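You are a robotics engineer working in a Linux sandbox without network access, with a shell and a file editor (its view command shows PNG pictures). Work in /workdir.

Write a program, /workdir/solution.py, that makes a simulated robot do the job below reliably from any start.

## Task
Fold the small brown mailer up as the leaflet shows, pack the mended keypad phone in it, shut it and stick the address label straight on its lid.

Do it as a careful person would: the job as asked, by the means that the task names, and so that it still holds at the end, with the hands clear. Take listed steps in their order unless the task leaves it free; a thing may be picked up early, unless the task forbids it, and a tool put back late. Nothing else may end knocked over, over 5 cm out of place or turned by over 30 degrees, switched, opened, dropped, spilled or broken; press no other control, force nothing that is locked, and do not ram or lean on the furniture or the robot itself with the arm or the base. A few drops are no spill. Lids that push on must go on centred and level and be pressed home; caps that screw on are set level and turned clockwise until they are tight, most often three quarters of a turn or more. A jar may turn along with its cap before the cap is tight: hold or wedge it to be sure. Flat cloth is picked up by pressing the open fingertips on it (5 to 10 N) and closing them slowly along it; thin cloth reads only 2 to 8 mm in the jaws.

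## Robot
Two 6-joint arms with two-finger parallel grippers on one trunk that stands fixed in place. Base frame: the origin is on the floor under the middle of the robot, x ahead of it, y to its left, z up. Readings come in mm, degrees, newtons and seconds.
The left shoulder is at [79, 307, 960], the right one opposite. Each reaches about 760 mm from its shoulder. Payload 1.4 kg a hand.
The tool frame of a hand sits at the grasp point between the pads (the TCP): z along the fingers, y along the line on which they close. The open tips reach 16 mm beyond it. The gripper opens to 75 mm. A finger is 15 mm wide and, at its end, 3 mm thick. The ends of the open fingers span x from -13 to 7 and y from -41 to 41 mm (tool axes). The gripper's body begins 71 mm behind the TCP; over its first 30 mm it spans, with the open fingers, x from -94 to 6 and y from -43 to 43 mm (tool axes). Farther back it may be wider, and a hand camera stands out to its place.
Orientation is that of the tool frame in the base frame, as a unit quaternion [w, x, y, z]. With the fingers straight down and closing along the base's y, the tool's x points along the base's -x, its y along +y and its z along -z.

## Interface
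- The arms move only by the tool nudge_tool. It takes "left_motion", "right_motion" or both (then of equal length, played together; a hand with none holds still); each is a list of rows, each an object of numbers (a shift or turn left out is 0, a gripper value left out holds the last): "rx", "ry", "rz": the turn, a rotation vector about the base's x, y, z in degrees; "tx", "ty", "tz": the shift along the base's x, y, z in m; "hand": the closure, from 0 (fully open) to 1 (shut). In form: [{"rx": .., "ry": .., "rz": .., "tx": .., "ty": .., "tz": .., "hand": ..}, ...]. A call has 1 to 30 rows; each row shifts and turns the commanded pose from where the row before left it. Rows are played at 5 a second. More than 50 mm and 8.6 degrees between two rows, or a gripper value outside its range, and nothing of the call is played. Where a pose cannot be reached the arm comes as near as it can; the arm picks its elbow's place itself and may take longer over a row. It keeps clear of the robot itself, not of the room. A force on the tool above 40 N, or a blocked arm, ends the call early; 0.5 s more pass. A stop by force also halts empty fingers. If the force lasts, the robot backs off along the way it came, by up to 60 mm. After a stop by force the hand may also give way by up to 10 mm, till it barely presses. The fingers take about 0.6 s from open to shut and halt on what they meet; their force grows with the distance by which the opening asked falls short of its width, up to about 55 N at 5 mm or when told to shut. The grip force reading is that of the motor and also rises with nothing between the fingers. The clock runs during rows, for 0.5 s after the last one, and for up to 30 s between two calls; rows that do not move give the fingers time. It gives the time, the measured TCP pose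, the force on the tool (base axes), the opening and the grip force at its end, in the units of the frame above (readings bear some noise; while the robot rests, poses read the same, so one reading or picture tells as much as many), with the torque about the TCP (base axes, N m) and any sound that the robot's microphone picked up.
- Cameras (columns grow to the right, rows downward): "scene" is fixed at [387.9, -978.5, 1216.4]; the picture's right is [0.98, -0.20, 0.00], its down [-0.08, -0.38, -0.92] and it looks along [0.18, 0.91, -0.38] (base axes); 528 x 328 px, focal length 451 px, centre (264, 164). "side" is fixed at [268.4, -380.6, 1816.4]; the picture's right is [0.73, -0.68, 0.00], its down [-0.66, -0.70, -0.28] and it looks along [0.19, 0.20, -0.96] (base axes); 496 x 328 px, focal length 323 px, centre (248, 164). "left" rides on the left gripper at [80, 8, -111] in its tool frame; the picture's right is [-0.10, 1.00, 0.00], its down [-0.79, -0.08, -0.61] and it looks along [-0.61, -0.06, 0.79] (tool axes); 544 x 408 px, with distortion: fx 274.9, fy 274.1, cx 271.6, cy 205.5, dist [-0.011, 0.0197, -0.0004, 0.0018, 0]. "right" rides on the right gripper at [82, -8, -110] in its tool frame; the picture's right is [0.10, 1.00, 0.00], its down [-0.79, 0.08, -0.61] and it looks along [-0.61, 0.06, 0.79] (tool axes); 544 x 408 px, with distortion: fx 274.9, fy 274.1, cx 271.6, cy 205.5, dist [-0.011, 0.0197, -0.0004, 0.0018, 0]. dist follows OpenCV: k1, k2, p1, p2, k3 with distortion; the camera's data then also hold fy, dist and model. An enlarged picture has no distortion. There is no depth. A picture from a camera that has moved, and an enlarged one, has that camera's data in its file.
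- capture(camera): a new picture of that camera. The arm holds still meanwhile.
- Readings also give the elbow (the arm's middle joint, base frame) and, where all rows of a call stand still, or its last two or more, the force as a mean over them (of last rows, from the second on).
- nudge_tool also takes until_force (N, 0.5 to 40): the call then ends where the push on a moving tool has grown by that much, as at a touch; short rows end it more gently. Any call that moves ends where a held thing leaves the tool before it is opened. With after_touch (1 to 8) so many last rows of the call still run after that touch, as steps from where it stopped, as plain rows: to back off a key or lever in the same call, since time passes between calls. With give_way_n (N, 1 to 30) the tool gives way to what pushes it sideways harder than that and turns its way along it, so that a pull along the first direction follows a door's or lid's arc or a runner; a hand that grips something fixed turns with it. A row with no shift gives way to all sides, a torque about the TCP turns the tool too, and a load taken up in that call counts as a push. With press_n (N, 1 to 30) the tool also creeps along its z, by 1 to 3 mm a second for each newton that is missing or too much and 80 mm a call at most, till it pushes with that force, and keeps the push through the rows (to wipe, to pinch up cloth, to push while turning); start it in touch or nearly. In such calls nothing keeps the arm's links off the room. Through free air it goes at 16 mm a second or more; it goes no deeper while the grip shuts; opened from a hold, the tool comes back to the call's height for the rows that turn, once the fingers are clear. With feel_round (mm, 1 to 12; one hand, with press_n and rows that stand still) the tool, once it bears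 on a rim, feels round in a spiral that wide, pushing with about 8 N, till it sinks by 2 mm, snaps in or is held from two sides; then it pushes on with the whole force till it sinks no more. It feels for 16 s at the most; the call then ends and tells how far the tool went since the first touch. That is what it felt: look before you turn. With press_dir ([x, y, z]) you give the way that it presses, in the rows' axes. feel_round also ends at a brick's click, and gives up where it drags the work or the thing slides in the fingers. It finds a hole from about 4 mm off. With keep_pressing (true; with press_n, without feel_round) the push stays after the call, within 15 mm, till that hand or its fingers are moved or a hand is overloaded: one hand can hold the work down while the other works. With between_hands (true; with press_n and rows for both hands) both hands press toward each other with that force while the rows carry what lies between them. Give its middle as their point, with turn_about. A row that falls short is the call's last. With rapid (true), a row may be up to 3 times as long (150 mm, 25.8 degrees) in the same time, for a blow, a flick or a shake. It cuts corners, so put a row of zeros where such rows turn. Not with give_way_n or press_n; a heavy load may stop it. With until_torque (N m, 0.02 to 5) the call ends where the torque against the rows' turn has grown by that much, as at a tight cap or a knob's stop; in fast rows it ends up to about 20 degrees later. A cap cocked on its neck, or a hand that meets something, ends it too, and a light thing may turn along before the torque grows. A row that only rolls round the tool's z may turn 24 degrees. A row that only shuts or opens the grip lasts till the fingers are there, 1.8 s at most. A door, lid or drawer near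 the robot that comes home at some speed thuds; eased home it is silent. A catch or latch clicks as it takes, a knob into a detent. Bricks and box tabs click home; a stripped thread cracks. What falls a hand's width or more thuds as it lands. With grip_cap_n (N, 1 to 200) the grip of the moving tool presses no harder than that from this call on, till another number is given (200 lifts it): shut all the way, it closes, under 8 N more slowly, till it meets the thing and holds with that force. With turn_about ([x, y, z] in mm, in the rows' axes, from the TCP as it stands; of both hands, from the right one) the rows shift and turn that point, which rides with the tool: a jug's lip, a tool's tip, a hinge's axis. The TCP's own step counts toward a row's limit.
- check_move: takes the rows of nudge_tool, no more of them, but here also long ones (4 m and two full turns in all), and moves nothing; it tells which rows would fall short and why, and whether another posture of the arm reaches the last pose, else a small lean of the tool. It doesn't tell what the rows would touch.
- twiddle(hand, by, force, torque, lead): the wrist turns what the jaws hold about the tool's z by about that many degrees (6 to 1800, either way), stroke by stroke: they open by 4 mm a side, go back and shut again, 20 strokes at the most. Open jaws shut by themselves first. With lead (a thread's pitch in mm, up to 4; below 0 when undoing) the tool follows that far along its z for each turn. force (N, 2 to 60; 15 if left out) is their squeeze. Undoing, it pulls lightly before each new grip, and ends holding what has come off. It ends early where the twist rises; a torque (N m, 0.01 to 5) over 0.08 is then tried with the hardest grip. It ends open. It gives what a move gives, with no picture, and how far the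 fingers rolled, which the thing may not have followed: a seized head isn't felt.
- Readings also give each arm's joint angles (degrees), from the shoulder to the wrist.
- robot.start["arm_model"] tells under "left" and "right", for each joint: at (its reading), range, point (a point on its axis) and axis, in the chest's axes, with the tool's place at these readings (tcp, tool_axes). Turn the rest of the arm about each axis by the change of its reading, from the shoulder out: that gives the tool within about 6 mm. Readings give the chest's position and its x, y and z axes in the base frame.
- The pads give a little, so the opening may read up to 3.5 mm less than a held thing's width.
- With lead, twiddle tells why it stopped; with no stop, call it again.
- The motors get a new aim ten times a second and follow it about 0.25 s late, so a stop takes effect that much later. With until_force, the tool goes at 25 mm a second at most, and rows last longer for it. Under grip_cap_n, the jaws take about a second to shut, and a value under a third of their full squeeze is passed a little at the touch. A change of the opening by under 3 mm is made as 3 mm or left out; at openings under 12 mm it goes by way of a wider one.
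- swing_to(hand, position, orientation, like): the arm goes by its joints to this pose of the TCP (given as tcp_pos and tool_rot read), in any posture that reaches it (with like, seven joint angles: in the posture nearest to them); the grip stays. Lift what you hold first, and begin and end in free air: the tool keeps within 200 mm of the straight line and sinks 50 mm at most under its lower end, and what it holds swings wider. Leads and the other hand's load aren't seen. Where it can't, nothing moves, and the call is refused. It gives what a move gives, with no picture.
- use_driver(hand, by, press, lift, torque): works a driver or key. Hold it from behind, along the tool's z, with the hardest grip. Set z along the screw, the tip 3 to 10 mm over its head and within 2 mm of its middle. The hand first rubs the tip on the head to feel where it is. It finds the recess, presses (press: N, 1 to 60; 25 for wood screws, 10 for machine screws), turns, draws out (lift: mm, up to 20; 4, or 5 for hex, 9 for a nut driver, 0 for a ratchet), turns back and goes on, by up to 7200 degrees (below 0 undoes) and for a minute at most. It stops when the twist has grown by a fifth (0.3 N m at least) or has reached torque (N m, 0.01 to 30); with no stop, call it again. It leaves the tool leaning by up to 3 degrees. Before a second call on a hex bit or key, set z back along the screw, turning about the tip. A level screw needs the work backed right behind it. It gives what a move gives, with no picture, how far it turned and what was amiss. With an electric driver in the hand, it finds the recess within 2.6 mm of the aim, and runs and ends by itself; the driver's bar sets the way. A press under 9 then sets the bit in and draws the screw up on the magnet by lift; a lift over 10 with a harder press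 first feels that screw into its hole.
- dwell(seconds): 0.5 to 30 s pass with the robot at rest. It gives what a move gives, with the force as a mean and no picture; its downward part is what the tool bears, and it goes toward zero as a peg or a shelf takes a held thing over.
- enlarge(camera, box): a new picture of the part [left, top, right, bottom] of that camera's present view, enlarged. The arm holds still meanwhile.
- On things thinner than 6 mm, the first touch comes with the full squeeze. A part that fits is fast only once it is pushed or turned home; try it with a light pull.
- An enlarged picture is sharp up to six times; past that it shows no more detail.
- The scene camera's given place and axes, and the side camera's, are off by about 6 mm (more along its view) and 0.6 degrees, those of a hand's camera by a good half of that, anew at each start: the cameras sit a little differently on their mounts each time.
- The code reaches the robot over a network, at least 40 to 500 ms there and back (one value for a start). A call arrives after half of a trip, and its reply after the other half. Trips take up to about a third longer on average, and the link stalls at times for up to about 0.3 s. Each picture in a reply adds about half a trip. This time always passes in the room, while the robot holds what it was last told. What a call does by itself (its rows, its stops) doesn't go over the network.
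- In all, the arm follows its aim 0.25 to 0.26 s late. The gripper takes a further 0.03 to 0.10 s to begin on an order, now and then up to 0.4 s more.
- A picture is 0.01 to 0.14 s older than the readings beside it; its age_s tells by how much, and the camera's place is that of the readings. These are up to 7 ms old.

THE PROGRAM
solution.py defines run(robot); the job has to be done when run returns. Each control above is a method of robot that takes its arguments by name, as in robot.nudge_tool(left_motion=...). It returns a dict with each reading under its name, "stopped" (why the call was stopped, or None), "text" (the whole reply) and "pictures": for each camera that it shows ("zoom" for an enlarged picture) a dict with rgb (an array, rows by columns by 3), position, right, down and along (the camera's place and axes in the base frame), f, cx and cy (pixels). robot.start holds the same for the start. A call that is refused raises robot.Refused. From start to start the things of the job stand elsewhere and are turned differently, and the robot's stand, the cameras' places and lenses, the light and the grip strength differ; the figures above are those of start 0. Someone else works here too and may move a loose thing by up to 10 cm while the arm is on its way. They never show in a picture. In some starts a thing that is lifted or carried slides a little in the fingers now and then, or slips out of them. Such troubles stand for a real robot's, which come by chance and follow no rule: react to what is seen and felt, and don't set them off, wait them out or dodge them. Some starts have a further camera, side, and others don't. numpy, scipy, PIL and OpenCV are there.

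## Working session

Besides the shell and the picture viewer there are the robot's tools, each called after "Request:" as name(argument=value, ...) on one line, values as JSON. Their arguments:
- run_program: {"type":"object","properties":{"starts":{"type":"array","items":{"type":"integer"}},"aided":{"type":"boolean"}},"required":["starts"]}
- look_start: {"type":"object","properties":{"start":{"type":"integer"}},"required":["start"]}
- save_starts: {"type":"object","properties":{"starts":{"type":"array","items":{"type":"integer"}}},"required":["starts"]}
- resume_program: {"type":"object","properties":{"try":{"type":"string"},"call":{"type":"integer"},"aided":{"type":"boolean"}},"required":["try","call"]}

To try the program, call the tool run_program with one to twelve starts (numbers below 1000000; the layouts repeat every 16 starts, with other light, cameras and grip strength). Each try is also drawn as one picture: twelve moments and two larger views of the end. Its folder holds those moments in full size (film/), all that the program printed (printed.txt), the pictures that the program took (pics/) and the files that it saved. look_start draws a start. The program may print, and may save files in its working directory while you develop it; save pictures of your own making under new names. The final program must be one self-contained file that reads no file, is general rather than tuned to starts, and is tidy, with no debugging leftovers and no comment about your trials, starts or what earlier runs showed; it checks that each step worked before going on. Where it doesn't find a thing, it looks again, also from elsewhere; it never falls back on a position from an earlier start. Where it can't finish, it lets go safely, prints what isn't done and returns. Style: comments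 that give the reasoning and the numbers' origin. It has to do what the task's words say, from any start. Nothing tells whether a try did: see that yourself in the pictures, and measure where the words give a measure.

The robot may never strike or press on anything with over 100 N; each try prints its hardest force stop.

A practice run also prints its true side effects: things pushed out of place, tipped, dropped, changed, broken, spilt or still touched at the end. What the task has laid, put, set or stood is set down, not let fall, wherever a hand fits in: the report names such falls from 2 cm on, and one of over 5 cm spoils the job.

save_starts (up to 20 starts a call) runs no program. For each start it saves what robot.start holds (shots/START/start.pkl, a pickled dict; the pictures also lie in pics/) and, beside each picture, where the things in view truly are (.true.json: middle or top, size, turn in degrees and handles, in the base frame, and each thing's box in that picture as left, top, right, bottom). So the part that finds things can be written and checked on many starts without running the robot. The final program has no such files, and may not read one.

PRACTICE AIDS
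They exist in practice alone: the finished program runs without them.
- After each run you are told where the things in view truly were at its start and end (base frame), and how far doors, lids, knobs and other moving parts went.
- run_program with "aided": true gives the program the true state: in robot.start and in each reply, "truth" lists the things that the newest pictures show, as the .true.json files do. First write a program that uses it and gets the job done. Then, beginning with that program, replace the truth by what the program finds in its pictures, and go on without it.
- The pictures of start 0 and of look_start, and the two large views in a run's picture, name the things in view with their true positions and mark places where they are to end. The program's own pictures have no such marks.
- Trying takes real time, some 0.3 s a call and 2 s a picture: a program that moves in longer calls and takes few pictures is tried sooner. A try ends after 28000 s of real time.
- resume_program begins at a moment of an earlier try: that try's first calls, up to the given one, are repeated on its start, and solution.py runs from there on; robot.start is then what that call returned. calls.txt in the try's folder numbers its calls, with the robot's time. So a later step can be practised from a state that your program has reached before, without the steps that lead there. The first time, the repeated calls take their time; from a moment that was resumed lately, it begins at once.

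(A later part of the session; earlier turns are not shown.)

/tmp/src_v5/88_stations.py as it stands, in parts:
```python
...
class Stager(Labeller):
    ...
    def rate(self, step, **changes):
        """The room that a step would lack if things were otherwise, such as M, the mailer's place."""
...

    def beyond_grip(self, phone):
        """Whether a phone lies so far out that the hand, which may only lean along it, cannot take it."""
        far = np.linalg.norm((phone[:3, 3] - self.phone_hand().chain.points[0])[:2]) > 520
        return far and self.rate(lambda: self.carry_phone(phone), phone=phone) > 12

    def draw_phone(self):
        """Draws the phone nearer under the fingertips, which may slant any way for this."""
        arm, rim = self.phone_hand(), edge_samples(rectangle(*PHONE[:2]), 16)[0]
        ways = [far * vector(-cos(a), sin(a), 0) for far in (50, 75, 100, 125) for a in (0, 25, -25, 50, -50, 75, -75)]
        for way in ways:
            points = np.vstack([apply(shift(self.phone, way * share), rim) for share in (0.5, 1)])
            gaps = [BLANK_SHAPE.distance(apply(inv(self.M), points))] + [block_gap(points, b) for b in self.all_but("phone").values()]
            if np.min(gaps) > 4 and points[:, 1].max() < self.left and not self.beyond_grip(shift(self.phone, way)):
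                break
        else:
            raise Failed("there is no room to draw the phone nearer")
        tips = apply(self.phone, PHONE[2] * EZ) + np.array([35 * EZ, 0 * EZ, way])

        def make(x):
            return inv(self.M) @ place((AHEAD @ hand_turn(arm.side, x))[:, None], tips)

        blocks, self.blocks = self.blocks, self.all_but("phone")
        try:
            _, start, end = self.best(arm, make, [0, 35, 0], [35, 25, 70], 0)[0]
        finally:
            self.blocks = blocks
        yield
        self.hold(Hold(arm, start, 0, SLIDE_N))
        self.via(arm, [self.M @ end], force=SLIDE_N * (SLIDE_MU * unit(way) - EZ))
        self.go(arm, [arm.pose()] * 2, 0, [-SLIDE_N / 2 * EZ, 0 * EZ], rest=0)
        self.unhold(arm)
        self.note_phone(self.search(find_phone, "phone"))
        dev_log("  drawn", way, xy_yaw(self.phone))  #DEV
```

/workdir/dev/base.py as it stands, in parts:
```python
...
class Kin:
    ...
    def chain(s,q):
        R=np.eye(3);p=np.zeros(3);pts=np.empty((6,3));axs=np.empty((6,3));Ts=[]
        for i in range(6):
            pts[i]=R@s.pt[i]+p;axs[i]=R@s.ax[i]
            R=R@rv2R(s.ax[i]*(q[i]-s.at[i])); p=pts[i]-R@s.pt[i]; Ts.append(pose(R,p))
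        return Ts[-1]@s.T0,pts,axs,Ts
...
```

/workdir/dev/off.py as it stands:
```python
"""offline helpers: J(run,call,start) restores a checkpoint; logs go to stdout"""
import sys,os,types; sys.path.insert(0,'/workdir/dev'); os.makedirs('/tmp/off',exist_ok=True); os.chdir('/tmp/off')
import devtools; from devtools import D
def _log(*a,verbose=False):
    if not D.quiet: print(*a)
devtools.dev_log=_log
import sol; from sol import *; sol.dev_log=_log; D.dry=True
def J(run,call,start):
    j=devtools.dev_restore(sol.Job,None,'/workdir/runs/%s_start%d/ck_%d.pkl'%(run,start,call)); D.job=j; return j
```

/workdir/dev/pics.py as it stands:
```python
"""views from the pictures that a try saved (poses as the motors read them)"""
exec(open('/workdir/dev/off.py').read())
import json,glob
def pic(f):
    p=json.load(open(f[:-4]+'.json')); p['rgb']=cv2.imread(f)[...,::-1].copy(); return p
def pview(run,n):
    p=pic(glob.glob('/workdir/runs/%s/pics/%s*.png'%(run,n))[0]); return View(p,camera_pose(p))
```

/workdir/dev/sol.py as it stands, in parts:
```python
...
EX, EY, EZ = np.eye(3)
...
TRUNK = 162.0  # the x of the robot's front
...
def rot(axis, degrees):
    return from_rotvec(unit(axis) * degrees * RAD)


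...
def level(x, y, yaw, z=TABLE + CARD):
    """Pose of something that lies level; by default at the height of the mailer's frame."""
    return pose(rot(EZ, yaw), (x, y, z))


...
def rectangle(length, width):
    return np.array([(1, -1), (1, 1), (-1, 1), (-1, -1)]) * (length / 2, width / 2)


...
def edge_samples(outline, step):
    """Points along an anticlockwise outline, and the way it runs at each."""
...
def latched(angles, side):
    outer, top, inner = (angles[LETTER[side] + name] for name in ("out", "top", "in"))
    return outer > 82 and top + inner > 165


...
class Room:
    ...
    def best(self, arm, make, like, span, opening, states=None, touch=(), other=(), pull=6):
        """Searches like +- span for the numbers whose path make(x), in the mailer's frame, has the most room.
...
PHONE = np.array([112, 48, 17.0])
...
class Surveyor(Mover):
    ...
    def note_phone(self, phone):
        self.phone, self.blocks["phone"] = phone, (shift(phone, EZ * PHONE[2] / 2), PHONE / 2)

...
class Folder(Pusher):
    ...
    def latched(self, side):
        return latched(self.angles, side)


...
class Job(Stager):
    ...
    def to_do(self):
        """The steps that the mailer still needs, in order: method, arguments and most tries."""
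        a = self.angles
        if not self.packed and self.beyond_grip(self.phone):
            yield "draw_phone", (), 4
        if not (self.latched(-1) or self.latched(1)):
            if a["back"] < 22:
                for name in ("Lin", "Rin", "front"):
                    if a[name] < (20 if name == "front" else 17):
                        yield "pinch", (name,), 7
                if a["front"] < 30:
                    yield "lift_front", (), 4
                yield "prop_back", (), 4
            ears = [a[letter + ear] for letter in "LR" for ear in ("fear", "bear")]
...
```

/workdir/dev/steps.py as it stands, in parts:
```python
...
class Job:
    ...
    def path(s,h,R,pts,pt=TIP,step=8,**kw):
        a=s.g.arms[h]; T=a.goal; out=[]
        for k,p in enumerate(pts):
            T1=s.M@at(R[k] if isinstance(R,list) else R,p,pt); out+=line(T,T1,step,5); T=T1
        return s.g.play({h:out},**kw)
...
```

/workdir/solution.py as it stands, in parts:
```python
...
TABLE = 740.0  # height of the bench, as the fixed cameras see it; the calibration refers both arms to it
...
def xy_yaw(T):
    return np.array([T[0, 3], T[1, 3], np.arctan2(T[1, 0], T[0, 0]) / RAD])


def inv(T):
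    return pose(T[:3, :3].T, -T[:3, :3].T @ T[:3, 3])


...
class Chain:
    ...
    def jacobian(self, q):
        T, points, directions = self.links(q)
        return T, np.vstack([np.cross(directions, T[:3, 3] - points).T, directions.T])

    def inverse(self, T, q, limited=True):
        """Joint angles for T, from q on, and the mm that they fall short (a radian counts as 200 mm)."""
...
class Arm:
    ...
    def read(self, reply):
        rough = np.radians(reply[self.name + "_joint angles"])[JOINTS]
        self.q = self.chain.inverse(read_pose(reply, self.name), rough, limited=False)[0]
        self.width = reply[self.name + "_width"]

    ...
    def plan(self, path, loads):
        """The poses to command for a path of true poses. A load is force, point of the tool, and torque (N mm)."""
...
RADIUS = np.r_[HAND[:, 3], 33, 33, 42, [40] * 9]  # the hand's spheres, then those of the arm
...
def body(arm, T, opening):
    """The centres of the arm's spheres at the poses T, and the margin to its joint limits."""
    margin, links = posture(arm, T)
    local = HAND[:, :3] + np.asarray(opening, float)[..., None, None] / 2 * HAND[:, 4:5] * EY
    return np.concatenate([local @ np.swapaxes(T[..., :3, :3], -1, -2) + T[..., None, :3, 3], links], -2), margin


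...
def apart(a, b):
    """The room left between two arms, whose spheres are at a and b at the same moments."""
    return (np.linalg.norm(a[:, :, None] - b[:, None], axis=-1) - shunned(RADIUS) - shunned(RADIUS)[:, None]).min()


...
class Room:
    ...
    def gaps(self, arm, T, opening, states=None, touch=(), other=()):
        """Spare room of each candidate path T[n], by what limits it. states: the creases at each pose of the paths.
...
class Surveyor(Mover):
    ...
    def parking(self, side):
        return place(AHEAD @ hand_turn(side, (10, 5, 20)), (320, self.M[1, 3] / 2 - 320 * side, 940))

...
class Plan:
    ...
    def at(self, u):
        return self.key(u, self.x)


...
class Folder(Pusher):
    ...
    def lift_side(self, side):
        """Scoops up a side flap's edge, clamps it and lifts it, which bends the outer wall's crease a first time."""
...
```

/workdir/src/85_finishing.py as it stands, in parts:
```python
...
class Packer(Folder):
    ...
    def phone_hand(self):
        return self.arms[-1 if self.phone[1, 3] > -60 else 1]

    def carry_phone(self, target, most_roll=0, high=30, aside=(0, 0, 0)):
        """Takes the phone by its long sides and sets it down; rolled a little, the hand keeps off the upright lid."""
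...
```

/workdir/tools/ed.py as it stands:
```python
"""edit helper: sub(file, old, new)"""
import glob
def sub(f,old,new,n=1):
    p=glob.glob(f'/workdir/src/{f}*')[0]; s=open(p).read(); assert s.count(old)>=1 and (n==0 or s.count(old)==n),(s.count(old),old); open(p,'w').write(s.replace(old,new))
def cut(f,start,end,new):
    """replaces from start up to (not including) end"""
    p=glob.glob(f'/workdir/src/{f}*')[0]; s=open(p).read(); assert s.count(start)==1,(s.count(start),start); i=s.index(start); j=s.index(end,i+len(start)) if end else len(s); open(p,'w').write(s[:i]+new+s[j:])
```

Request:
run_program(starts=[6402,6415,6409,6408], aided=true)

```text
start 6402: the program ran to its end; ended at 1650 s after 711 calls; force stops 0; side effects: none; picture: runs/094_start6402/film.png
truly, at the start (base frame, mm): small brown mailer middle [384.0, 17.0, 741.0], turned 117.0 degrees; mended keypad phone middle [402.0, 242.0, 748.0], turned -157.0 degrees; small brown mailer inside top [380.0, 15.0, 743.0], turned 117.0 degrees; address label middle [354.0, -321.0, 815.0], turned -101.0 degrees; small brown mailer right wall top middle [319.0, 146.0, 741.0], turned to 0.0 degrees (shut 90.0, open 0.0); small brown mailer right inner wall middle [307.0, 170.0, 741.0], turned to 0.0 degrees (shut 90.0, open 0.0); small brown mailer right front ear middle [402.0, 153.0, 741.0], turned to -0.0 degrees (shut 90.0, open 0.0); small brown mailer right outer wall middle [331.0, 122.0, 741.0], turned to 0.0 degrees (shut 90.0, open 0.0); small brown mailer right back ear middle [264.0, 84.0, 741.0], turned to 0.0 degrees (shut 90.0, open 0.0); small brown mailer front wall middle [453.0, 52.0, 741.0], turned to 0.0 degrees (shut 90.0, open 0.0); small brown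 mailer left lid wing middle [289.0, -142.0, 741.0], turned to 0.0 degrees (shut 90.0, open 0.0); small brown mailer left back ear middle [366.0, -119.0, 741.0], turned to 0.0 degrees (shut 90.0, open 0.0); small brown mailer lid middle [246.0, -52.0, 741.0], turned to -0.0 degrees (shut 90.0, open 0.0); small brown mailer back wall middle [314.0, -18.0, 741.0], turned to -0.0 degrees (shut 90.0, open 0.0); small brown mailer tuck flap middle [181.0, -85.0, 741.0], turned to -0.0 degrees (shut 90.0, open 0.0); small brown mailer right lid wing middle [200.0, 36.0, 741.0], turned to 0.0 degrees (shut 90.0, open 0.0)
truly, at the end (base frame, mm): small brown mailer middle [412.0, 14.0, 741.0], turned -87.0 degrees; mended keypad phone middle [220.0, -96.0, 748.0], turned -88.0 degrees; small brown mailer inside top [416.0, 15.0, 743.0], turned -87.0 degrees; address label middle [354.0, -321.0, 815.0], turned -101.0 degrees; label feeder middle [391.0, -328.0, 777.0], turned -101.0 degrees; small brown mailer left lid wing middle [462.0, 116.0, 843.0], turned to -1.4 degrees (shut 90.0, open 0.0); small brown mailer left wall top middle [407.0, 104.0, 790.0], turned to 79.6 degrees (shut 90.0, open 0.0); small brown mailer right lid wing middle [472.0, -82.0, 843.0], turned to -1.4 degrees (shut 90.0, open 0.0); small brown mailer left front ear middle [376.0, 103.0, 764.0], turned to 89.5 degrees (shut 90.0, open 0.0); small brown mailer left outer wall middle [407.0, 108.0, 766.0], turned to 89.5 degrees (shut 90.0, open 0.0); small brown mailer right wall top middle [416.0, -76.0, 790.0], turned to 81.1 degrees (shut 90.0, open 0.0); small brown mailer left inner wall middle [407.0, 101.0, 767.0], turned to 99.4 degrees (shut 90.0, open 0.0); small brown mailer right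 front ear middle [385.0, -77.0, 764.0], turned to 89.5 degrees (shut 90.0, open 0.0); small brown mailer right outer wall middle [416.0, -79.0, 766.0], turned to 89.5 degrees (shut 90.0, open 0.0); small brown mailer left back ear middle [438.0, 106.0, 764.0], turned to 89.5 degrees (shut 90.0, open 0.0); small brown mailer right inner wall middle [416.0, -72.0, 767.0], turned to 98.0 degrees (shut 90.0, open 0.0)
truly, parts that move: small brown mailer right wall top turns from 90 (shut) to 0 (open) degrees: 0 at the start, -0.7 to 94.1 on the way, 81.1 at the end; small brown mailer right inner wall turns from 90 (shut) to 0 (open) degrees: 0 at the start, -0.1 to 99.7 on the way, 98 at the end; small brown mailer right front ear turns from 90 (shut) to 0 (open) degrees: -0 at the start, -14.8 to 150.2 on the way, 89.5 at the end; small brown mailer right outer wall turns from 90 (shut) to 0 (open) degrees: 0 at the start, -0.1 to 90.8 on the way, 89.5 at the end; small brown mailer right back ear turns from 90 (shut) to 0 (open) degrees: 0 at the start, 0 to 145.5 on the way, 89.5 at the end; small brown mailer front wall turns from 90 (shut) to 0 (open) degrees: 0 at the start, 0 to 141.6 on the way, 89.3 at the end; small brown mailer left lid wing turns from 90 (shut) to 0 (open) degrees: 0 at the start, -5.3 to 1.3 on the way, -1.4 at the end; small brown mailer left back ear turns from 90 (shut) to 0 (open) degrees: 0 at the start, 0 to 145 on the way, 89.5 at the end
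Looking again: the phone is not in the hand
Looking again: stopped in row 13 (left hand): the arm was blocked (arm near the robot's body); the commanded pose is now the measured one
Looking again: the phone is not in the hand
Looking again: the phone is not in the hand
Not done: the phone is not packed, the lid is not shut, the label is not on the lid

start 6415: the program ran to its end; ended at 1598 s after 656 calls; force stops 1, the hardest at 66 N; side effects: none; picture: runs/094_start6415/film.png
truly, at the start (base frame, mm): small brown mailer middle [423.0, 125.0, 741.0], turned -49.0 degrees; mended keypad phone middle [395.0, 320.0, 748.0], turned 30.0 degrees; small brown mailer inside top [426.0, 127.0, 743.0], turned -49.0 degrees; address label middle [458.0, -235.0, 815.0], turned -91.0 degrees; small brown mailer left inner wall middle [309.0, 253.0, 741.0], turned to 0.0 degrees (shut 90.0, open 0.0); small brown mailer left wall top middle [327.0, 233.0, 741.0], turned to 0.0 degrees (shut 90.0, open 0.0); small brown mailer left outer wall middle [345.0, 213.0, 741.0], turned to -0.0 degrees (shut 90.0, open 0.0); small brown mailer left front ear middle [290.0, 159.0, 741.0], turned to -0.0 degrees (shut 90.0, open 0.0); small brown mailer left back ear middle [405.0, 260.0, 741.0], turned to 0.0 degrees (shut 90.0, open 0.0); label feeder middle [496.0, -236.0, 777.0], turned -91.0 degrees; small brown mailer left lid wing middle [474.0, 302.0, 741.0], turned to 0.0 degrees (shut 90.0, open 0.0); small brown mailer front wall middle [364.0, 73.0, 741.0], turned to 0.0 degrees (shut 90.0, open 0.0); small brown mailer back wall middle [481.0, 176.0, 741.0], turned to -0.0 degrees (shut 90.0, open 0.0); small brown mailer lid middle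 [538.0, 227.0, 741.0], turned to -0.0 degrees (shut 90.0, open 0.0); small brown mailer right outer wall middle [500.0, 37.0, 741.0], turned to -0.0 degrees (shut 90.0, open 0.0); small brown mailer tuck flap middle [593.0, 275.0, 741.0], turned to 0.0 degrees (shut 90.0, open 0.0)
truly, at the end (base frame, mm): small brown mailer middle [416.0, 71.0, 741.0], turned -82.0 degrees; mended keypad phone middle [414.0, 68.0, 751.0], turned -82.0 degrees; small brown mailer inside top [420.0, 71.0, 743.0], turned -82.0 degrees; address label middle [418.0, 52.0, 789.0], turned -82.0 degrees; label feeder middle [496.0, -236.0, 777.0], turned -91.0 degrees; small brown mailer left wall top middle [403.0, 160.0, 790.0], turned to 78.9 degrees (shut 90.0, open 0.0); small brown mailer left front ear middle [373.0, 155.0, 765.0], turned to 89.5 degrees (shut 90.0, open 0.0); small brown mailer left outer wall middle [403.0, 163.0, 766.0], turned to 89.5 degrees (shut 90.0, open 0.0); small brown mailer left inner wall middle [404.0, 156.0, 767.0], turned to 100.1 degrees (shut 90.0, open 0.0); small brown mailer left lid wing middle [404.0, 152.0, 770.0], turned to 88.7 degrees (shut 90.0, open 0.0); small brown mailer left back ear middle [433.0, 164.0, 764.0], turned to 89.5 degrees (shut 90.0, open 0.0); small brown mailer right wall top middle [430.0, -19.0, 790.0], turned to 82.2 degrees (shut 90.0, open 0.0); small brown mailer right front ear middle [399.0, -23.0, 765.0], turned to 89.5 degrees (shut 90.0, open 0.0); small brown mailer right outer wall middle [430.0, -22.0, 766.0], turned to 89.5 degrees (shut 90.0, open 0.0); small brown mailer lid middle [417.0, 71.0, 787.0], turned to 91.2 degrees (shut 90.0, open 0.0); small brown mailer right inner wall middle [429.0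, -15.0, 767.0], turned to 96.9 degrees (shut 90.0, open 0.0)
truly, parts that move: small brown mailer left inner wall turns from 90 (shut) to 0 (open) degrees: 0 at the start, 0 to 128.5 on the way, 100.1 at the end; small brown mailer left wall top turns from 90 (shut) to 0 (open) degrees: 0 at the start, 0 to 80.9 on the way, 78.9 at the end; small brown mailer left outer wall turns from 90 (shut) to 0 (open) degrees: -0 at the start, -0.1 to 90.7 on the way, 89.5 at the end; small brown mailer left front ear turns from 90 (shut) to 0 (open) degrees: -0 at the start, -11.7 to 149.5 on the way, 89.5 at the end; small brown mailer left back ear turns from 90 (shut) to 0 (open) degrees: 0 at the start, 0 to 143.8 on the way, 89.5 at the end; small brown mailer left lid wing turns from 90 (shut) to 0 (open) degrees: 0 at the start, -6.3 to 147.2 on the way, 88.7 at the end; small brown mailer front wall turns from 90 (shut) to 0 (open) degrees: 0 at the start, 0 to 140.1 on the way, 89.2 at the end; small brown mailer back wall turns from 90 (shut) to 0 (open) degrees: -0 at the start, -0 to 129.8 on the way, 91.3 at the end
Looking again: stopped in row 2 (right hand): the force on the tool passed its limit at 66 N
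Done.

start 6409: the program ran to its end; ended at 1826 s after 777 calls; force stops 0; side effects: none; picture: runs/094_start6409/film.png
truly, at the start (base frame, mm): small brown mailer middle [444.0, 127.0, 741.0], turned -108.0 degrees; mended keypad phone middle [413.0, 360.0, 748.0], turned -151.0 degrees; small brown mailer inside top [447.0, 126.0, 743.0], turned -108.0 degrees; address label middle [382.0, -178.0, 815.0], turned -95.0 degrees; small brown mailer right front ear middle [335.0, 44.0, 741.0], turned to -0.0 degrees (shut 90.0, open 0.0); small brown mailer right inner wall middle [390.0, -36.0, 741.0], turned to 0.0 degrees (shut 90.0, open 0.0); small brown mailer right wall top middle [398.0, -10.0, 741.0], turned to 0.0 degrees (shut 90.0, open 0.0); small brown mailer right outer wall middle [407.0, 16.0, 741.0], turned to 0.0 degrees (shut 90.0, open 0.0); label feeder middle [420.0, -181.0, 777.0], turned -95.0 degrees; small brown mailer left front ear middle [406.0, 259.0, 741.0], turned to -0.0 degrees (shut 90.0, open 0.0); small brown mailer front wall middle [370.0, 152.0, 741.0], turned to 0.0 degrees (shut 90.0, open 0.0); small brown mailer right back ear middle [481.0, -4.0, 741.0], turned to 0.0 degrees (shut 90.0, open 0.0); small brown mailer left outer wall middle [480.0, 239.0, 741.0], turned to 0.0 degrees (shut 90.0, open 0.0); small brown mailer left wall top middle [489.0, 265.0, 741.0], turned to 0.0 degrees (shut 90.0, open 0.0); small brown mailer left inner wall middle [497.0, 290.0, 741.0], turned to 0.0 degrees (shut 90.0, open 0.0); small brown mailer back wall middle [518.0, 103.0, 741.0], turned to -0.0 degrees (shut 90.0, open 0.0)
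truly, at the end (base frame, mm): small brown mailer middle [417.0, 13.0, 741.0], turned -88.0 degrees; mended keypad phone middle [415.0, 10.0, 751.0], turned 92.0 degrees; small brown mailer inside top [421.0, 13.0, 743.0], turned -88.0 degrees; address label middle [416.0, -10.0, 789.0], turned -88.0 degrees; label feeder middle [420.0, -181.0, 777.0], turned -95.0 degrees; small brown mailer left wall top middle [414.0, 103.0, 790.0], turned to 80.3 degrees (shut 90.0, open 0.0); small brown mailer left front ear middle [383.0, 102.0, 765.0], turned to 89.5 degrees (shut 90.0, open 0.0); small brown mailer left outer wall middle [413.0, 106.0, 766.0], turned to 89.5 degrees (shut 90.0, open 0.0); small brown mailer right wall top middle [420.0, -77.0, 790.0], turned to 80.0 degrees (shut 90.0, open 0.0); small brown mailer left inner wall middle [414.0, 99.0, 767.0], turned to 98.7 degrees (shut 90.0, open 0.0); small brown mailer left lid wing middle [414.0, 95.0, 770.0], turned to 88.7 degrees (shut 90.0, open 0.0); small brown mailer right front ear middle [389.0, -78.0, 765.0], turned to 89.5 degrees (shut 90.0, open 0.0); small brown mailer right outer wall middle [421.0, -80.0, 766.0], turned to 89.5 degrees (shut 90.0, open 0.0); small brown mailer left back ear middle [444.0, 104.0, 764.0], turned to 89.5 degrees (shut 90.0, open 0.0); small brown mailer right inner wall middle [420.0, -73.0, 767.0], turned to 99.0 degrees (shut 90.0, open 0.0); small brown mailer right lid wing middle [420.0, -69.0, 770.0], turned to 88.7 degrees (shut 90.0, open 0.0)
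truly, parts that move: small brown mailer right front ear turns from 90 (shut) to 0 (open) degrees: -0 at the start, -9.5 to 152.1 on the way, 89.5 at the end; small brown mailer right inner wall turns from 90 (shut) to 0 (open) degrees: 0 at the start, -0.1 to 100.7 on the way, 99 at the end; small brown mailer right wall top turns from 90 (shut) to 0 (open) degrees: 0 at the start, -0.1 to 98.4 on the way, 80 at the end; small brown mailer right outer wall turns from 90 (shut) to 0 (open) degrees: 0 at the start, -0.1 to 90.7 on the way, 89.5 at the end; small brown mailer left front ear turns from 90 (shut) to 0 (open) degrees: -0 at the start, -9.5 to 152.8 on the way, 89.5 at the end; small brown mailer front wall turns from 90 (shut) to 0 (open) degrees: 0 at the start, 0 to 139.1 on the way, 89.2 at the end; small brown mailer right back ear turns from 90 (shut) to 0 (open) degrees: 0 at the start, -0.2 to 143.9 on the way, 89.5 at the end; small brown mailer left outer wall turns from 90 (shut) to 0 (open) degrees: 0 at the start, -0.1 to 90.8 on the way, 89.5 at the end
Done.

start 6408: the program ran to its end; ended at 1337 s after 614 calls; force stops 0; side effects: none; picture: runs/094_start6408/film.png
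truly, at the start (base frame, mm): small brown mailer middle [485.0, 104.0, 741.0], turned -99.0 degrees; mended keypad phone middle [435.0, 325.0, 748.0], turned -157.0 degrees; small brown mailer inside top [489.0, 103.0, 743.0], turned -99.0 degrees; address label middle [470.0, -283.0, 815.0], turned -109.0 degrees; small brown mailer left front ear middle [427.0, 228.0, 741.0], turned to -0.0 degrees (shut 90.0, open 0.0); label feeder middle [506.0, -295.0, 777.0], turned -109.0 degrees; small brown mailer front wall middle [408.0, 116.0, 741.0], turned to 0.0 degrees (shut 90.0, open 0.0); small brown mailer left outer wall middle [503.0, 220.0, 741.0], turned to 0.0 degrees (shut 90.0, open 0.0); small brown mailer left wall top middle [507.0, 247.0, 741.0], turned to 0.0 degrees (shut 90.0, open 0.0); small brown mailer left inner wall middle [511.0, 274.0, 741.0], turned to 0.0 degrees (shut 90.0, open 0.0); small brown mailer right front ear middle [392.0, 4.0, 741.0], turned to -0.0 degrees (shut 90.0, open 0.0); small brown mailer left back ear middle [578.0, 204.0, 741.0], turned to 0.0 degrees (shut 90.0, open 0.0); small brown mailer back wall middle [562.0, 92.0, 741.0], turned to -0.0 degrees (shut 90.0, open 0.0); small brown mailer right outer wall middle [467.0, -12.0, 741.0], turned to 0.0 degrees (shut 90.0, open 0.0); small brown mailer right wall top middle [463.0, -39.0, 741.0], turned to 0.0 degrees (shut 90.0, open 0.0); small brown mailer right inner wall middle [459.0, -66.0, 741.0], turned to 0.0 degrees (shut 90.0, open 0.0)
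truly, at the end (base frame, mm): small brown mailer middle [417.0, -3.0, 741.0], turned -86.0 degrees; mended keypad phone middle [412.0, 1.0, 751.0], turned 95.0 degrees; small brown mailer inside top [421.0, -3.0, 743.0], turned -86.0 degrees; address label middle [419.0, -22.0, 789.0], turned -86.0 degrees; label feeder middle [506.0, -295.0, 777.0], turned -109.0 degrees; small brown mailer left wall top middle [410.0, 87.0, 790.0], turned to 78.4 degrees (shut 90.0, open 0.0); small brown mailer right wall top middle [423.0, -93.0, 790.0], turned to 80.4 degrees (shut 90.0, open 0.0); small brown mailer left front ear middle [379.0, 85.0, 765.0], turned to 89.5 degrees (shut 90.0, open 0.0); small brown mailer right front ear middle [392.0, -95.0, 765.0], turned to 89.5 degrees (shut 90.0, open 0.0); small brown mailer left outer wall middle [410.0, 90.0, 766.0], turned to 89.5 degrees (shut 90.0, open 0.0); small brown mailer left inner wall middle [410.0, 83.0, 767.0], turned to 100.6 degrees (shut 90.0, open 0.0); small brown mailer left lid wing middle [410.0, 79.0, 770.0], turned to 88.7 degrees (shut 90.0, open 0.0); small brown mailer right outer wall middle [424.0, -96.0, 766.0], turned to 89.5 degrees (shut 90.0, open 0.0); small brown mailer right inner wall middle [423.0, -89.0, 767.0], turned to 98.6 degrees (shut 90.0, open 0.0); small brown mailer left back ear middle [440.0, 89.0, 764.0], turned to 89.5 degrees (shut 90.0, open 0.0); small brown mailer right lid wing middle [422.0, -85.0, 770.0], turned to 88.7 degrees (shut 90.0, open 0.0)
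truly, parts that move: small brown mailer left front ear turns from 90 (shut) to 0 (open) degrees: -0 at the start, -8.7 to 144.7 on the way, 89.5 at the end; small brown mailer front wall turns from 90 (shut) to 0 (open) degrees: 0 at the start, 0 to 138.7 on the way, 89.1 at the end; small brown mailer left outer wall turns from 90 (shut) to 0 (open) degrees: 0 at the start, -0.1 to 90.7 on the way, 89.5 at the end; small brown mailer left wall top turns from 90 (shut) to 0 (open) degrees: 0 at the start, 0 to 80.1 on the way, 78.4 at the end; small brown mailer left inner wall turns from 90 (shut) to 0 (open) degrees: 0 at the start, -0.1 to 114.3 on the way, 100.6 at the end; small brown mailer right front ear turns from 90 (shut) to 0 (open) degrees: -0 at the start, -8.7 to 145.5 on the way, 89.5 at the end; small brown mailer left back ear turns from 90 (shut) to 0 (open) degrees: 0 at the start, 0 to 148.5 on the way, 89.5 at the end; small brown mailer back wall turns from 90 (shut) to 0 (open) degrees: -0 at the start, -0 to 124.5 on the way, 91.4 at the end
Done.
```

```bash
cd /workdir && grep -n "D.stop" src/*.py dev/devtools.py | cut -c1-170; grep -n "mode\|stranded\|move phone\|phone lies\|>> pack\|FAILED\|route\|STOP" runs/094_start6402/log.txt | cut -c1-200 | tail -32; echo; grep -n "66 N" -B8 -A3 runs/094_start6415/log.txt | cut -c1-230; grep -n "66 N" -B8 runs/094_start6415/verbose.txt | cut -c1-200 | head -14
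```

```text
dev/devtools.py:7:    if a and a[0]=='>>' and D.stop and D.stop(*a[1:]): raise StopRun
dev/devtools.py:67:D.peek=False; D.bias=0; D.spoil=False; D.G=None; D.aided=True; D.stop=None
6:  mode strand 150.0
9:  move phone [605. 295. 120.]
10:  phone lies [  -0.2   -1.3 -179.9]
35:  move phone [275. -50. -60.]
36:  phone lies [-3.5  2.   0.9]
84:  move phone [245. -50. -90.]
85:  phone lies [-0.3  1.4  0.4]
123:  phone lies [-1.6 -0.4  0.4]
124:  stranded [219. -96. 740.]
125:>> pack @550
252:  FAILED the phone is not in the hand
255:>> pack @593
424:>> pack @604
594:  FAILED stopped in row 13 (left hand): the arm was blocked (arm near the robot's body); the commanded pose is now the measured one
595:  route right other arm -61 close_views
598:>> pack @633
767:>> pack @644
897:  FAILED the phone is not in the hand
900:>> pack @675
924:  FAILED the phone is not in the hand

94->> lift_side 1 @411
95-  plan __init__ right [5] label -23 feeder -23 tuck -18
96-  plan __init__ right [2] tuck -14 reach -13 lid -12
97-  plan __init__ right [5] feeder -23 label -21 tuck -18
98-  plan __init__ right [5] feeder -23 tuck -18 label -12
99-  plan __init__ right [5] feeder -23 tuck -18 reach -10
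100-  plan __init__ right [16] tuck -8 feeder -8 reach -4
101-  station [387.6  11.4 -99.8] 6.0 -> (np.float64(2.4075812636259712), None) 14
102:  note#418 stopped in row 2 (right hand): the force on the tool passed its limit at 66 N (the readings are from after the stop); the commanded pose is now the measured one
103:  FAILED stopped in row 2 (right hand): the force on the tool passed its limit at 66 N (the readings are from after the stop); the commanded pose is now the measured one
104-[#428 t1004 wall1034 cpu177] [ 380.   14. -100.] q0.98  Lout=90 Rbear=82 Rfear=88 Rin=19 back=87 front=86
105-  phone found [595.4 341.6 -60.9]
106->> lift_side 1 @435
395-  plan __init__ right [16] tuck -8 feeder -8 reach -4
396-  plan plan_hold left [19 -3 36 78  0] lid 10 tuck 11 front 12
397-  plan __init__ right [25] tuck 7 Rin 11 bench 15
398-  plan plan_hold left [24 -1 35 58  0] other arm 6 front 6 Ltop 7
399-  station [387.6  11.4 -99.8] 6.0 -> (np.float64(2.4075812636259712), None) 14
400-  plan carry_phone left [-9  5  0] Rwing 1 front 1 tuck 2
401-  plan __init__ right [25] tuck 7 trunk 10 Rin 11
402-  plan plan_hold left [19 -2 39 61  0] front 4 other arm 5 Lin 6
403:  note#418 stopped in row 2 (right hand): the force on the tool passed its limit at 66 N (the readings are from after the stop); the commanded pose is now the measured one
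404:  FAILED stopped in row 2 (right hand): the force on the tool passed its limit at 66 N (the readings are from after the stop); the commanded pose is now the measured one
```

```bash
cd /workdir && sed -n '84,92p;116,127p' runs/094_start6402/log.txt | cut -c1-170; grep -v "^  plan" runs/094_start6402/log.txt | sed -n '/>> pack @550/,$p' | cut -c1-170 | head -24; echo; sed -n '411,428p' runs/094_start6415/calls.txt | tr '\n' ';'; echo; grep -h "passed its limit\|FAILED stopped" runs/0[89]*_start*/log.txt 2>/dev/null | grep -o "at [0-9]* N" | sort | uniq -c | tr '\n' ';'; echo; grep -n "    def lift_side" -A48 solution.py | cut -c1-165; grep -n "    def approach" -A52 solution.py | cut -c1-165
```

```text
  move phone [245. -50. -90.]
  phone lies [-0.3  1.4  0.4]
[#272 t619 wall619 cpu117] [374. 125. -70.] q0.94  Lin=25 Ltop=4 Rin=22 back=37 front=33
>> raise_back @273
  station [373.9 124.8 -69.6] 14.0 -> (0.0, array([410,  10, -88])) 1
  way 38
  foothold [-120.   10.    0.] 0 3
  foothold [120. -30.   0.] 0 19
[#287 t655 wall664 cpu131] [412.  22. -85.] q0.88  Lin=25 Ltop=4 Rin=22 back=34 front=33
>> lift_side 1 @478
[#506 t1169 wall1235 cpu206] [414.  61. -83.] q0.98  Lout=90 Rbear=86 Rfear=85 Rin=24 Rout=36 back=89 front=86
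>> roll_side 1 @507
  note#521 stopped in row 2 (right hand): the held thing left the tool; the commanded pose is now the measured one
  note#523 stopped in row 2 (right hand): the held thing left the tool; the commanded pose is now the measured one
  note#538 heard: click, click
[#549 t1244 wall1328 cpu211] [416.  62. -82.] q0.97  Lout=90 Rout=90 back=88 front=87
  phone lies [-1.6 -0.4  0.4]
  stranded [219. -96. 740.]
>> pack @550
  plan carry_phone right [7 7 0] trunk -15 tuck -14 front 1
  plan carry_phone left [5 6 0] trunk -13 tuck -12 front 1
>> pack @550
  station [415.8  62.3 -81.8] 30.0 -> (np.float64(26.06387686828204), None) 60
  note#565 left hand out of reach, approached as far as the arm can: row 1 (row 1: the arm would meet the robot's body; short by 8.0 mm and 1.0 degrees)
  swing refused
  FAILED the phone is not in the hand
[#574 t1316 wall1401 cpu238] [416.  61. -82.] q0.96  Lout=90 Rout=90 back=88 front=88
  phone found [216.5 -95.9 -88.1]
>> pack @593
  station [416.1  61.5 -81.8] inf -> (np.float64(45.92175064955383), array([ 410,   10, -112])) 60
  no place for the phone -33 20
  way 86
[#603 t1395 wall1489 cpu270] [ 409.   15. -112.] q0.95  Lout=90 Rout=90 back=88 front=88
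>> pack @604
  station [ 408.7   15.5 -112.3] 47.0 -> (np.float64(42.593415077049045), None) 60
  no place for the phone -35 20
  note#605 stopped in row 13 (left hand): the arm was blocked (arm near the robot's body); the commanded pose is now the measured one
  FAILED stopped in row 13 (left hand): the arm was blocked (arm near the robot's body); the commanded pose is now the measured one
  route right other arm -61 close_views
[#614 t1446 wall1551 cpu303] [ 408.   15. -112.] q0.96  Lout=90 Rout=90 back=88 front=88
  phone found [217.8 -96.9 -88.2]
>> pack @633
  station [ 407.9   15.4 -112.1] 44.0 -> (np.float64(29.80256177182399), array([410,  10, -88])) 60
  no place for the phone -27 20
  way 84

411 968.4 s nudge_tool;412 980.3 s nudge_tool;413 983.2 s nudge_tool;414 984.8 s nudge_tool;415 986.7 s nudge_tool;416 988.6 s nudge_tool;417 990.5 s nudge_tool;418 991.6 s nudge_tool;419 993.1 s nudge_tool;420 995.2 s nudge_tool;421 996.6 s nudge_tool;422 998.6 s nudge_tool;423 1002.3 s nudge_tool;424 1003.4 s swing_to;425 1004.4 s swing_to;426 1004.7 s capture;427 1005.2 s capture;428 1009.9 s enlarge;
     21 at 40 N;      2 at 42 N;      2 at 43 N;      2 at 46 N;      2 at 66 N;
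1778:    def lift_side(self, side):
1779-        """Scoops up a side flap's edge, clamps it and lifts it, which bends the outer wall's crease a first time."""
1780-        arm, (outer, top, inner) = self.arms[side], (LETTER[side] + name for name in ("out", "top", "in"))
1781-        bent = self.flap(side)
1782-        d = min((self.spot(inner, 194.3 * side, -6, 0, {})[2] + 1) / cos(38), 14)
1783-        # The outer and the inner wall's crease, the hand's lean, the opening, and how far the pad reaches past the edge.
1784-        table = [(0, bent, 38, 60, d), (4, (bent + 46) / 2, 38, 55, d), (6, 46, 38, 45, d + 2), (6, 46, 38, 24, 24),
1785-                 (6, 46, 38, CARD, 24), (30, 40, 20, CARD, 24), (55, 32, 3, CARD, 24), (78, 22, -10, CARD, 24)]
1786-
1787-        def key(u, x):
1788-            a, b, lean, opening, overlap = between(table, u)
1789-            creases, point = {outer: a, top: 0, inner: b}, TIP - (0, side * opening / 2, overlap)
1790-            p = self.spot(inner, 194.3 * side, -6, 0, creases)
1791-            hinge = self.spot(*((inner, 148 * side) if u < 3 else (outer, 93 * side)), -6, -CARD / 2, creases)
1792-            return Touch(place(turned("YX", side * lean, x[..., 0]) @ UPRIGHT, p, point), unit(np.cross(p - hinge, side * EY)),
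1793-                         creases, opening * (opening > CARD), point)
1794-
1795-        plan = Plan(self, arm, key, [(0, 0, 22 * side, 0, 35), (0, 0, 16 * side)], range(8), [(5.4, 0, 8 * side, 0, 44)],
1796-                    [5], [20], [outer, top, inner])
1797-        hold = self.plan_floor(self.arms[-side], plan.space)
1798-        yield
1799-        self.approach(plan, cap=200)
1800-        self.hold(hold)
1801-        self.enter(plan, step=10)
1802-        self.through(arm, [plan.at(0)], step=5)
1803-        self.follow(plan, 0, 2, 1, 0.8, most=5, tolerance=3)
1804-        self.through(arm, [plan.at(3)], step=8, force=self.M[:3, :3] @ plan.at(3).push * 1.5, rest=0)
1805-        self.through(arm, [plan.at(4)], step=3, rest=4, cap=30)
1806-        dev_log("  clamp", arm.width, verbose=True)  #DEV
1807-        self.follow(plan, 4, 7, 0.75, 0.3, 3, most=9, tolerance=3)
1808-        self.rig.dwell(3)
1809-        self.through(arm, [plan.at(6), plan.at(5.4)], step=8, rest=0)
1810-        self.stay(arm, 2, 45, rest=0)
1811-        self.via(arm, [shift(arm.goal, -45 * arm.goal[:3, 2])], step=14, rest=0)
1812-        self.unhold(hold.arm)
1813-        self.angles.update({outer: 42, inner: 23})
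1814-
1815-    def plan_floor(self, arm, other):
1816-        """A place for both fingertips between the upright walls."""
1817-        return self.plan_hold(arm, [20, -4, 25, 60, 0], [25, 10, 25, 60, 0], other, opening=30)
1818-
1819-    def plan_ear_press(self, arm, other):
1820-        """The sloping sides of two open fingers on both ears of a side. Closing, they drag front and back wall upright.
1821-
1822-        One wall always lags by some degrees. So the hand then rocks to the front (stage 2), where friction in the crease
1823-        keeps that wall at 83 degrees or more, and to the back (stage 3).
1824-        """
1825-        ears, point = [LETTER[arm.side] + name for name in ("fear", "bear")], np.array([-26, 0, -8.4])
1826-        table = [(self.angles["front"], self.angles["back"]), (91, 91), (96, 86), (81, 95)]
1504:    def approach(self, plan, cap=20):
1505-        first = plan.on_way(plan.entry[0])
1506-        self.travel(plan.arm, self.M @ first.pose, first.opening, cap=cap, rest=0)
1507-
1508-    def enter(self, plan, **options):
1509-        self.through(plan.arm, [plan.on_way(row) for row in plan.entry[1:]], **{"free": True, **options})
1510-
1511-    def leave(self, plan, *stages):
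1512-        """Lets the card spring back through these stages, and draws the hand out."""
1513-        self.through(plan.arm, [plan.at(u) for u in stages] + [plan.on_way(row) for row in plan.leave], rest=0)
1514-
1515-    def plan_hold(self, arm, like, span, other, states=None, opening=40):
1516-        """A place for the fingertips on the card that lies on the bench: X to the hand's side, Y, and its hand_tilt.
1517-
1518-        Apart, the two fingertips also keep the mailer from turning.
1519-        """
1520-        def make(x):
1521-            return place(hand_tilt(arm.side, *x[:, 2:].T), vector(x[:, 0] * arm.side, x[:, 1], 0))[:, None]
1522-
1523-        return Hold(arm, self.best(arm, make, like, span, opening, states, other=other)[0][0], opening)
1524-
1525-    def hold(self, hold, high=0):
1526-        """Presses the mailer on the bench."""
1527-        arm, T, opening, force, point = hold._replace(pose=self.M @ hold.pose)
1528-        self.travel(arm, shift(T, EZ * (52 + high) - T[:3, 2] * 12), opening, cap=20, rest=0)
1529-        self.via(arm, [shift(T, EZ * (10 + high))], step=15, rest=0, free=True)
1530-        for share in (1, 0.8, 0.6):  # friction in the joints can pass for the 40 N that stop the robot
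1531-            path = line(arm.goal, shift(T, EZ), 5)
1532-            ramp = np.clip(np.arange(len(path) + 3) + 2 - len(path), 0, 4) / 4
1533-            try:
1534-                return self.go(arm, path + path[-1:] * 3, force=[load(-EZ * force * share * f, point) for f in ramp], rest=0)
1535-            except Stopped:
1536-                continue
1537-        raise Failed(f"the {arm.name} hand cannot hold the mailer down")
1538-
1539-    def unhold(self, arm):
1540-        self.via(arm, [shift(arm.goal, EZ * 10), shift(arm.goal, EZ * 50 - arm.goal[:3, 2] * 15)], step=15, rest=0)
1541-
1542-    def follow(self, plan, first, last, stride, slope, force=0.5, most=18, tolerance=2.5, push=None):
1543-        """Folds from stage to stage, and sets the push by how far the finger lags. slope: N per degree to expect."""
1544-        arm, stages = plan.arm, np.linspace(first - stride, last + stride, 80)
1545-        track = np.array([apply(t.pose, t.point) for t in map(plan.at, stages)])
1546-        u, reached, stalls = first, first, 0
1547-        seen = []  #DEV
1548-        while stalls < 5:
1549-            before, was = u, force
1550-            if u - reached < 0.7 * stride:
1551-                u = min(last, u + stride)
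1552-                force = min(most, force + slope * (u - before))
1553-            stalls, rows = 0 if u > before else stalls + 1, max(3, int((u - before) / 9) + 2)
1554-            touches = [plan.at(v) for v in np.linspace(before, u, rows)[1:]]
1555-            ways = np.array([t.push if push is None else push for t in touches])
1556-            self.work(arm, [t.pose for t in touches], [t.opening for t in touches],
```

```bash
cd /workdir && sed -n '16,22p' dev/devtools.py | cut -c1-330; sed -n '403,412p' runs/094_start6415/verbose.txt | cut -c1-200; sed -n '1556,1575p' solution.py | cut -c1-160; ls runs/094_start6415 | grep ck_4 | tr '\n' ' '; cat > /tmp/w/t9.py <<'E'
exec(open('/workdir/dev/pics.py').read())
cks=sorted(int(f.split('ck_')[1][:-4]) for f in glob.glob('/workdir/runs/094_start6415/ck_*.pkl'))
c=max(k for k in cks if k<=412); j=J('094',c,6415); print(c,xy_yaw(j.M).round(),{k:(xy_yaw(b[0]).round(),b[1]) for k,b in j.blocks.items()})
g=j.lift_side(1); next(g); L=g.gi_frame.f_locals; plan=L['plan']; arm=j.arms[1]
for u in (0,1,2):
    t=plan.at(u); T=j.M@t.pose; q=arm.chain.inverse(inv(arm.base)@T,arm.chain.inverse(inv(arm.base)@j.parking(1),arm.q)[0])[0]
    Jm=arm.chain.jacobian(q)[1].copy(); Jm[:3]/=1000
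    A=np.linalg.inv(Jm.T)[:3]
    c_=body(arm,T[None],[t.opening])[0][0]
    print(u,np.degrees(q).round(),'N per Nm',np.linalg.norm(A,axis=0).round(1),'lowest',(c_[:,2]-RADIUS-TABLE).min().round(1),{k:int(v[0]) for k,v in j.gaps(arm,T[None,None],t.opening,touch=['Rin','Rtop','Rout']).items() if v[0]<16})
    a=j.arms[-1]; Th=j.M@L['hold'].pose
    print('   apart',apart(body(arm,T[None],[t.opening])[0],body(a,Th[None],[30])[0]).round())
E
python3 /tmp/w/t9.py 2>&1 | tail -9 | cut -c1-260
```

```text
def dev_call(rig,name,r):
    D.calls+=1; D.t=r.get('t',D.t)
    if name in('capture','enlarge'):
        for t in r.get('truth') or []: D.truth[t['name']]=dict(t,call=D.calls)
    else:
        note=[l for l in r.get('text','').split('\n') if l and not l.startswith(('t:','left_','right_','chest','stops so far')) and 'joints allow' not in l]
        if note and not D.dry: dev_log('  note#%d'%D.calls,' | '.join(note)[:300])
  note#418 stopped in row 2 (right hand): the force on the tool passed its limit at 66 N (the readings are from after the stop); the commanded pose is now the measured one
  FAILED stopped in row 2 (right hand): the force on the tool passed its limit at 66 N (the readings are from after the stop); the commanded pose is now the measured one
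  plan viewpoint left [ 27  55 335] front 26 Lfear 26 Lin 27
  plan viewpoint right [ 27  55 335] other arm 17 Rfear 30 front 33
  anchored left [ 0.1 -0.4 -0.9  0.7  0.5 -0.2] [ 0.3  0.1 -0.7  0.9  0.9 -0.3]
  anchored right [ 0.2 -0.4 -0.9  0.6  0.5 -0.1] [ 0.3 -0.3 -0.7  1.   0.8 -0.2]
[#428 t1004 wall1034 cpu177] [ 380.   14. -100.] q0.98  Lout=90 Rbear=82 Rfear=88 Rin=19 back=87 front=86
  phone seen None
  phone found [595.4 341.6 -60.9]
  plan carry_phone left [32  0  0] reach 10 bench 21 Lwing 40
            self.work(arm, [t.pose for t in touches], [t.opening for t in touches],
                      ways * np.linspace(was, force, rows)[1:, None], [t.point for t in touches], rest=0)
            touch, way = touches[-1], ways[-1]
            tip = self.tip(arm, touch.point)
            reached, lag = stages[np.linalg.norm(track - tip, axis=1).argmin()], (apply(touch.pose, touch.point) - tip) @ way
            seen.append("%.3g>%.3g(%.1fN e%.0f p%.0f)" % (u, reached, force, lag, np.linalg.norm(apply(touch.pose, touch.point) - tip - lag * way)))  #DEV
            if u == last and lag < tolerance:
                break
            way = self.M[:3, :3] @ way
            stiffness = min(1 / (way @ arm.compliance(touch.point) @ way), 0.6)
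            force = float(np.clip(force + np.clip(lag, -8, 8) * (stiffness + 0.08), 0, most))
        dev_log("  follow", *seen, verbose=True)  #DEV
        dev_peek(self, "followed")  #DEV
        return force

    def guide(self, plan, stages, force, most, tolerance, across):
        """Keeps a finger on its track in the upright plane that holds the axis `across`, whatever the card does."""
        arm, R, plane, force = plan.arm, self.M[:3, :3], across + EZ, np.array(force, float)
        seen = []  #DEV
        for before, u in zip(stages, stages[1:]):
ck_400.pkl ck_411.pkl ck_435.pkl ck_459.pkl ck_49.pkl 411 [ 388.   11. -100.] {'trunk': (array([0., 0., 0.]), array([162., 900., 426.])), 'leaflet': (array([ 846.,  -67., -100.]), array([210. , 148.5,  40. ])), 'feeder': (array([ 495., -237.,  -91.]), array([60. , 59. , 37.5])), 'label': (array([ 457., -237.,  -9
  plan __init__ right [25] tuck 7 trunk 10 Rin 11
  plan plan_hold left [19 -2 39 61  0] front 4 other arm 5 Lin 6
0 [ 11.  24. 152. -35.  68.  38.] N per Nm [4.  5.7 4.2 6.3 2.5 3.4] lowest 1.3 {'bench': 15, 'trunk': 14, 'label': 12}
   apart 118.0
1 [ 12.  19. 152. -30.  69.  39.] N per Nm [4.  5.7 4.2 6.2 2.5 3.3] lowest 18.2 {'trunk': 14, 'label': 15}
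   apart 114.0
2 [ 13.  18. 151. -28.  70.  40.] N per Nm [3.9 5.6 4.2 6.  2.5 3.3] lowest 28.2 {}
   apart 111.0
```

```bash
cd /workdir && python3 - <<'E'
import sys; sys.path.insert(0,'tools')
from ed import *
import shutil; shutil.copy('/tmp/src_v5/85_finishing.py','/workdir/src/85_finishing.py')
cut('88','    def beyond_grip(self, phone):','        for way in ways:','''    def beyond_grip(self, phone):
        """Whether a phone lies so far out, or so close to the trunk, that the hand cannot take it by its sides.

        The robot holds its hands off its body, so beside the trunk little room may be lacking.
        """
        far = np.linalg.norm((phone[:3, 3] - self.phone_hand().chain.points[0])[:2]) > 520
        close = phone[0, 3] < TRUNK + 80
        return (far or close) and self.rate(lambda: self.carry_phone(phone), phone=phone) > (12 if far else 4)

    def draw_phone(self):
        """Draws the phone to a handier place under the fingertips, which may slant any way for this."""
        arm, rim = self.phone_hand(), edge_samples(rectangle(*PHONE[:2]), 16)[0]
        heading, slant = (0, -10) if self.phone[0, 3] < TRUNK + 80 else (180, 35)
        ways = [far * rot(EZ, heading - a) @ EX for far in (50, 75, 100, 125) for a in (0, 25, -25, 50, -50, 75, -75)]
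''')
sub('88','self.best(arm, make, [0, 35, 0], [35, 25, 70], 0)','self.best(arm, make, [0, slant, 0], [35, 25, 70], 0)')
sub('88','"there is no room to draw the phone nearer"','"there is no room to draw the phone to"')
sub('90','yield "draw_phone", (), 4\n','yield "draw_phone", (), 8 if self.latched(1) else 4  # the folded box leaves more room for it\n')
E
grep -n "def draw_phone" -A34 src/88_stations.py | cut -c1-160 | tail -24; python3 tools/build.py only; cat > /tmp/w/t10.py <<'E'
exec(open('/workdir/dev/pics.py').read())
j=J('094',593,6402); D.quiet=True
print(xy_yaw(j.M).round(),xy_yaw(j.phone).round(),j.beyond_grip(j.phone),j.rate(j.draw_phone))
g=j.draw_phone(); D.quiet=False; next(g); print(g.gi_frame.f_locals['way'].round()); D.quiet=True
for y in (-150,-98,-40,100,250):
    row=[]
    for x,yaw in ((200,-88),(219,-88),(228,-88),(236,-88),(245,-88),(205,-45),(225,-45),(215,0),(215,45)):
        P=level(x,y,yaw,TABLE); j.note_phone(P); b=j.beyond_grip(P)
        row.append('%3.0f%s'%(j.rate(lambda:j.carry_phone(P)),'>%3.0f'%j.rate(j.draw_phone) if b else '    '))
    print('%4d'%y,' |'.join(row))
E
python3 /tmp/w/t10.py 2>&1 | tail -9 | cut -c1-200
```

```text
203-        for way in ways:
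204-            points = np.vstack([apply(shift(self.phone, way * share), rim) for share in (0.5, 1)])
205-            gaps = [BLANK_SHAPE.distance(apply(inv(self.M), points))] + [block_gap(points, b) for b in self.all_but("phone").values()]
206-            if np.min(gaps) > 4 and points[:, 1].max() < self.left and not self.beyond_grip(shift(self.phone, way)):
207-                break
208-        else:
209-            raise Failed("there is no room to draw the phone to")
210-        tips = apply(self.phone, PHONE[2] * EZ) + np.array([35 * EZ, 0 * EZ, way])
211-
212-        def make(x):
213-            return inv(self.M) @ place((AHEAD @ hand_turn(arm.side, x))[:, None], tips)
214-
215-        blocks, self.blocks = self.blocks, self.all_but("phone")
216-        try:
217-            _, start, end = self.best(arm, make, [0, slant, 0], [35, 25, 70], 0)[0]
218-        finally:
219-            self.blocks = blocks
220-        yield
221-        self.hold(Hold(arm, start, 0, SLIDE_N))
222-        self.via(arm, [self.M @ end], force=SLIDE_N * (SLIDE_MU * unit(way) - EZ))
223-        self.go(arm, [arm.pose()] * 2, 0, [-SLIDE_N / 2 * EZ, 0 * EZ], rest=0)
224-        self.unhold(arm)
225-        self.note_phone(self.search(find_phone, "phone"))
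226-        dev_log("  drawn", way, xy_yaw(self.phone))  #DEV
2704 lines
[416.  61. -82.] [217. -96. -88.] True 0
  plan draw_phone right [  0 -10   0] trunk 14 Rout 26 Rin 28
[50.  0.  0.]
-150 inf>  0 |inf>  0 |  3     |  0     |  0     |inf>  0 | 14>  0 |inf>  0 |inf>  0
 -98 inf>  0 |inf>  0 |  6>  0 |  0     |  0     |inf>  0 |  0     |inf>  0 |inf>  0
 -40 inf>  0 | 13>  0 |  4     |  0     |  0     |  0     |  0     |  0     |  0    
 100 inf>  0 | 13>  0 |  4     |  0     |  0     |  0     |  0     |  0     |  0    
 250 inf>  0 | 13>  0 |  4     |  0     |  0     |  0     |  0     |  0     |  0    
```

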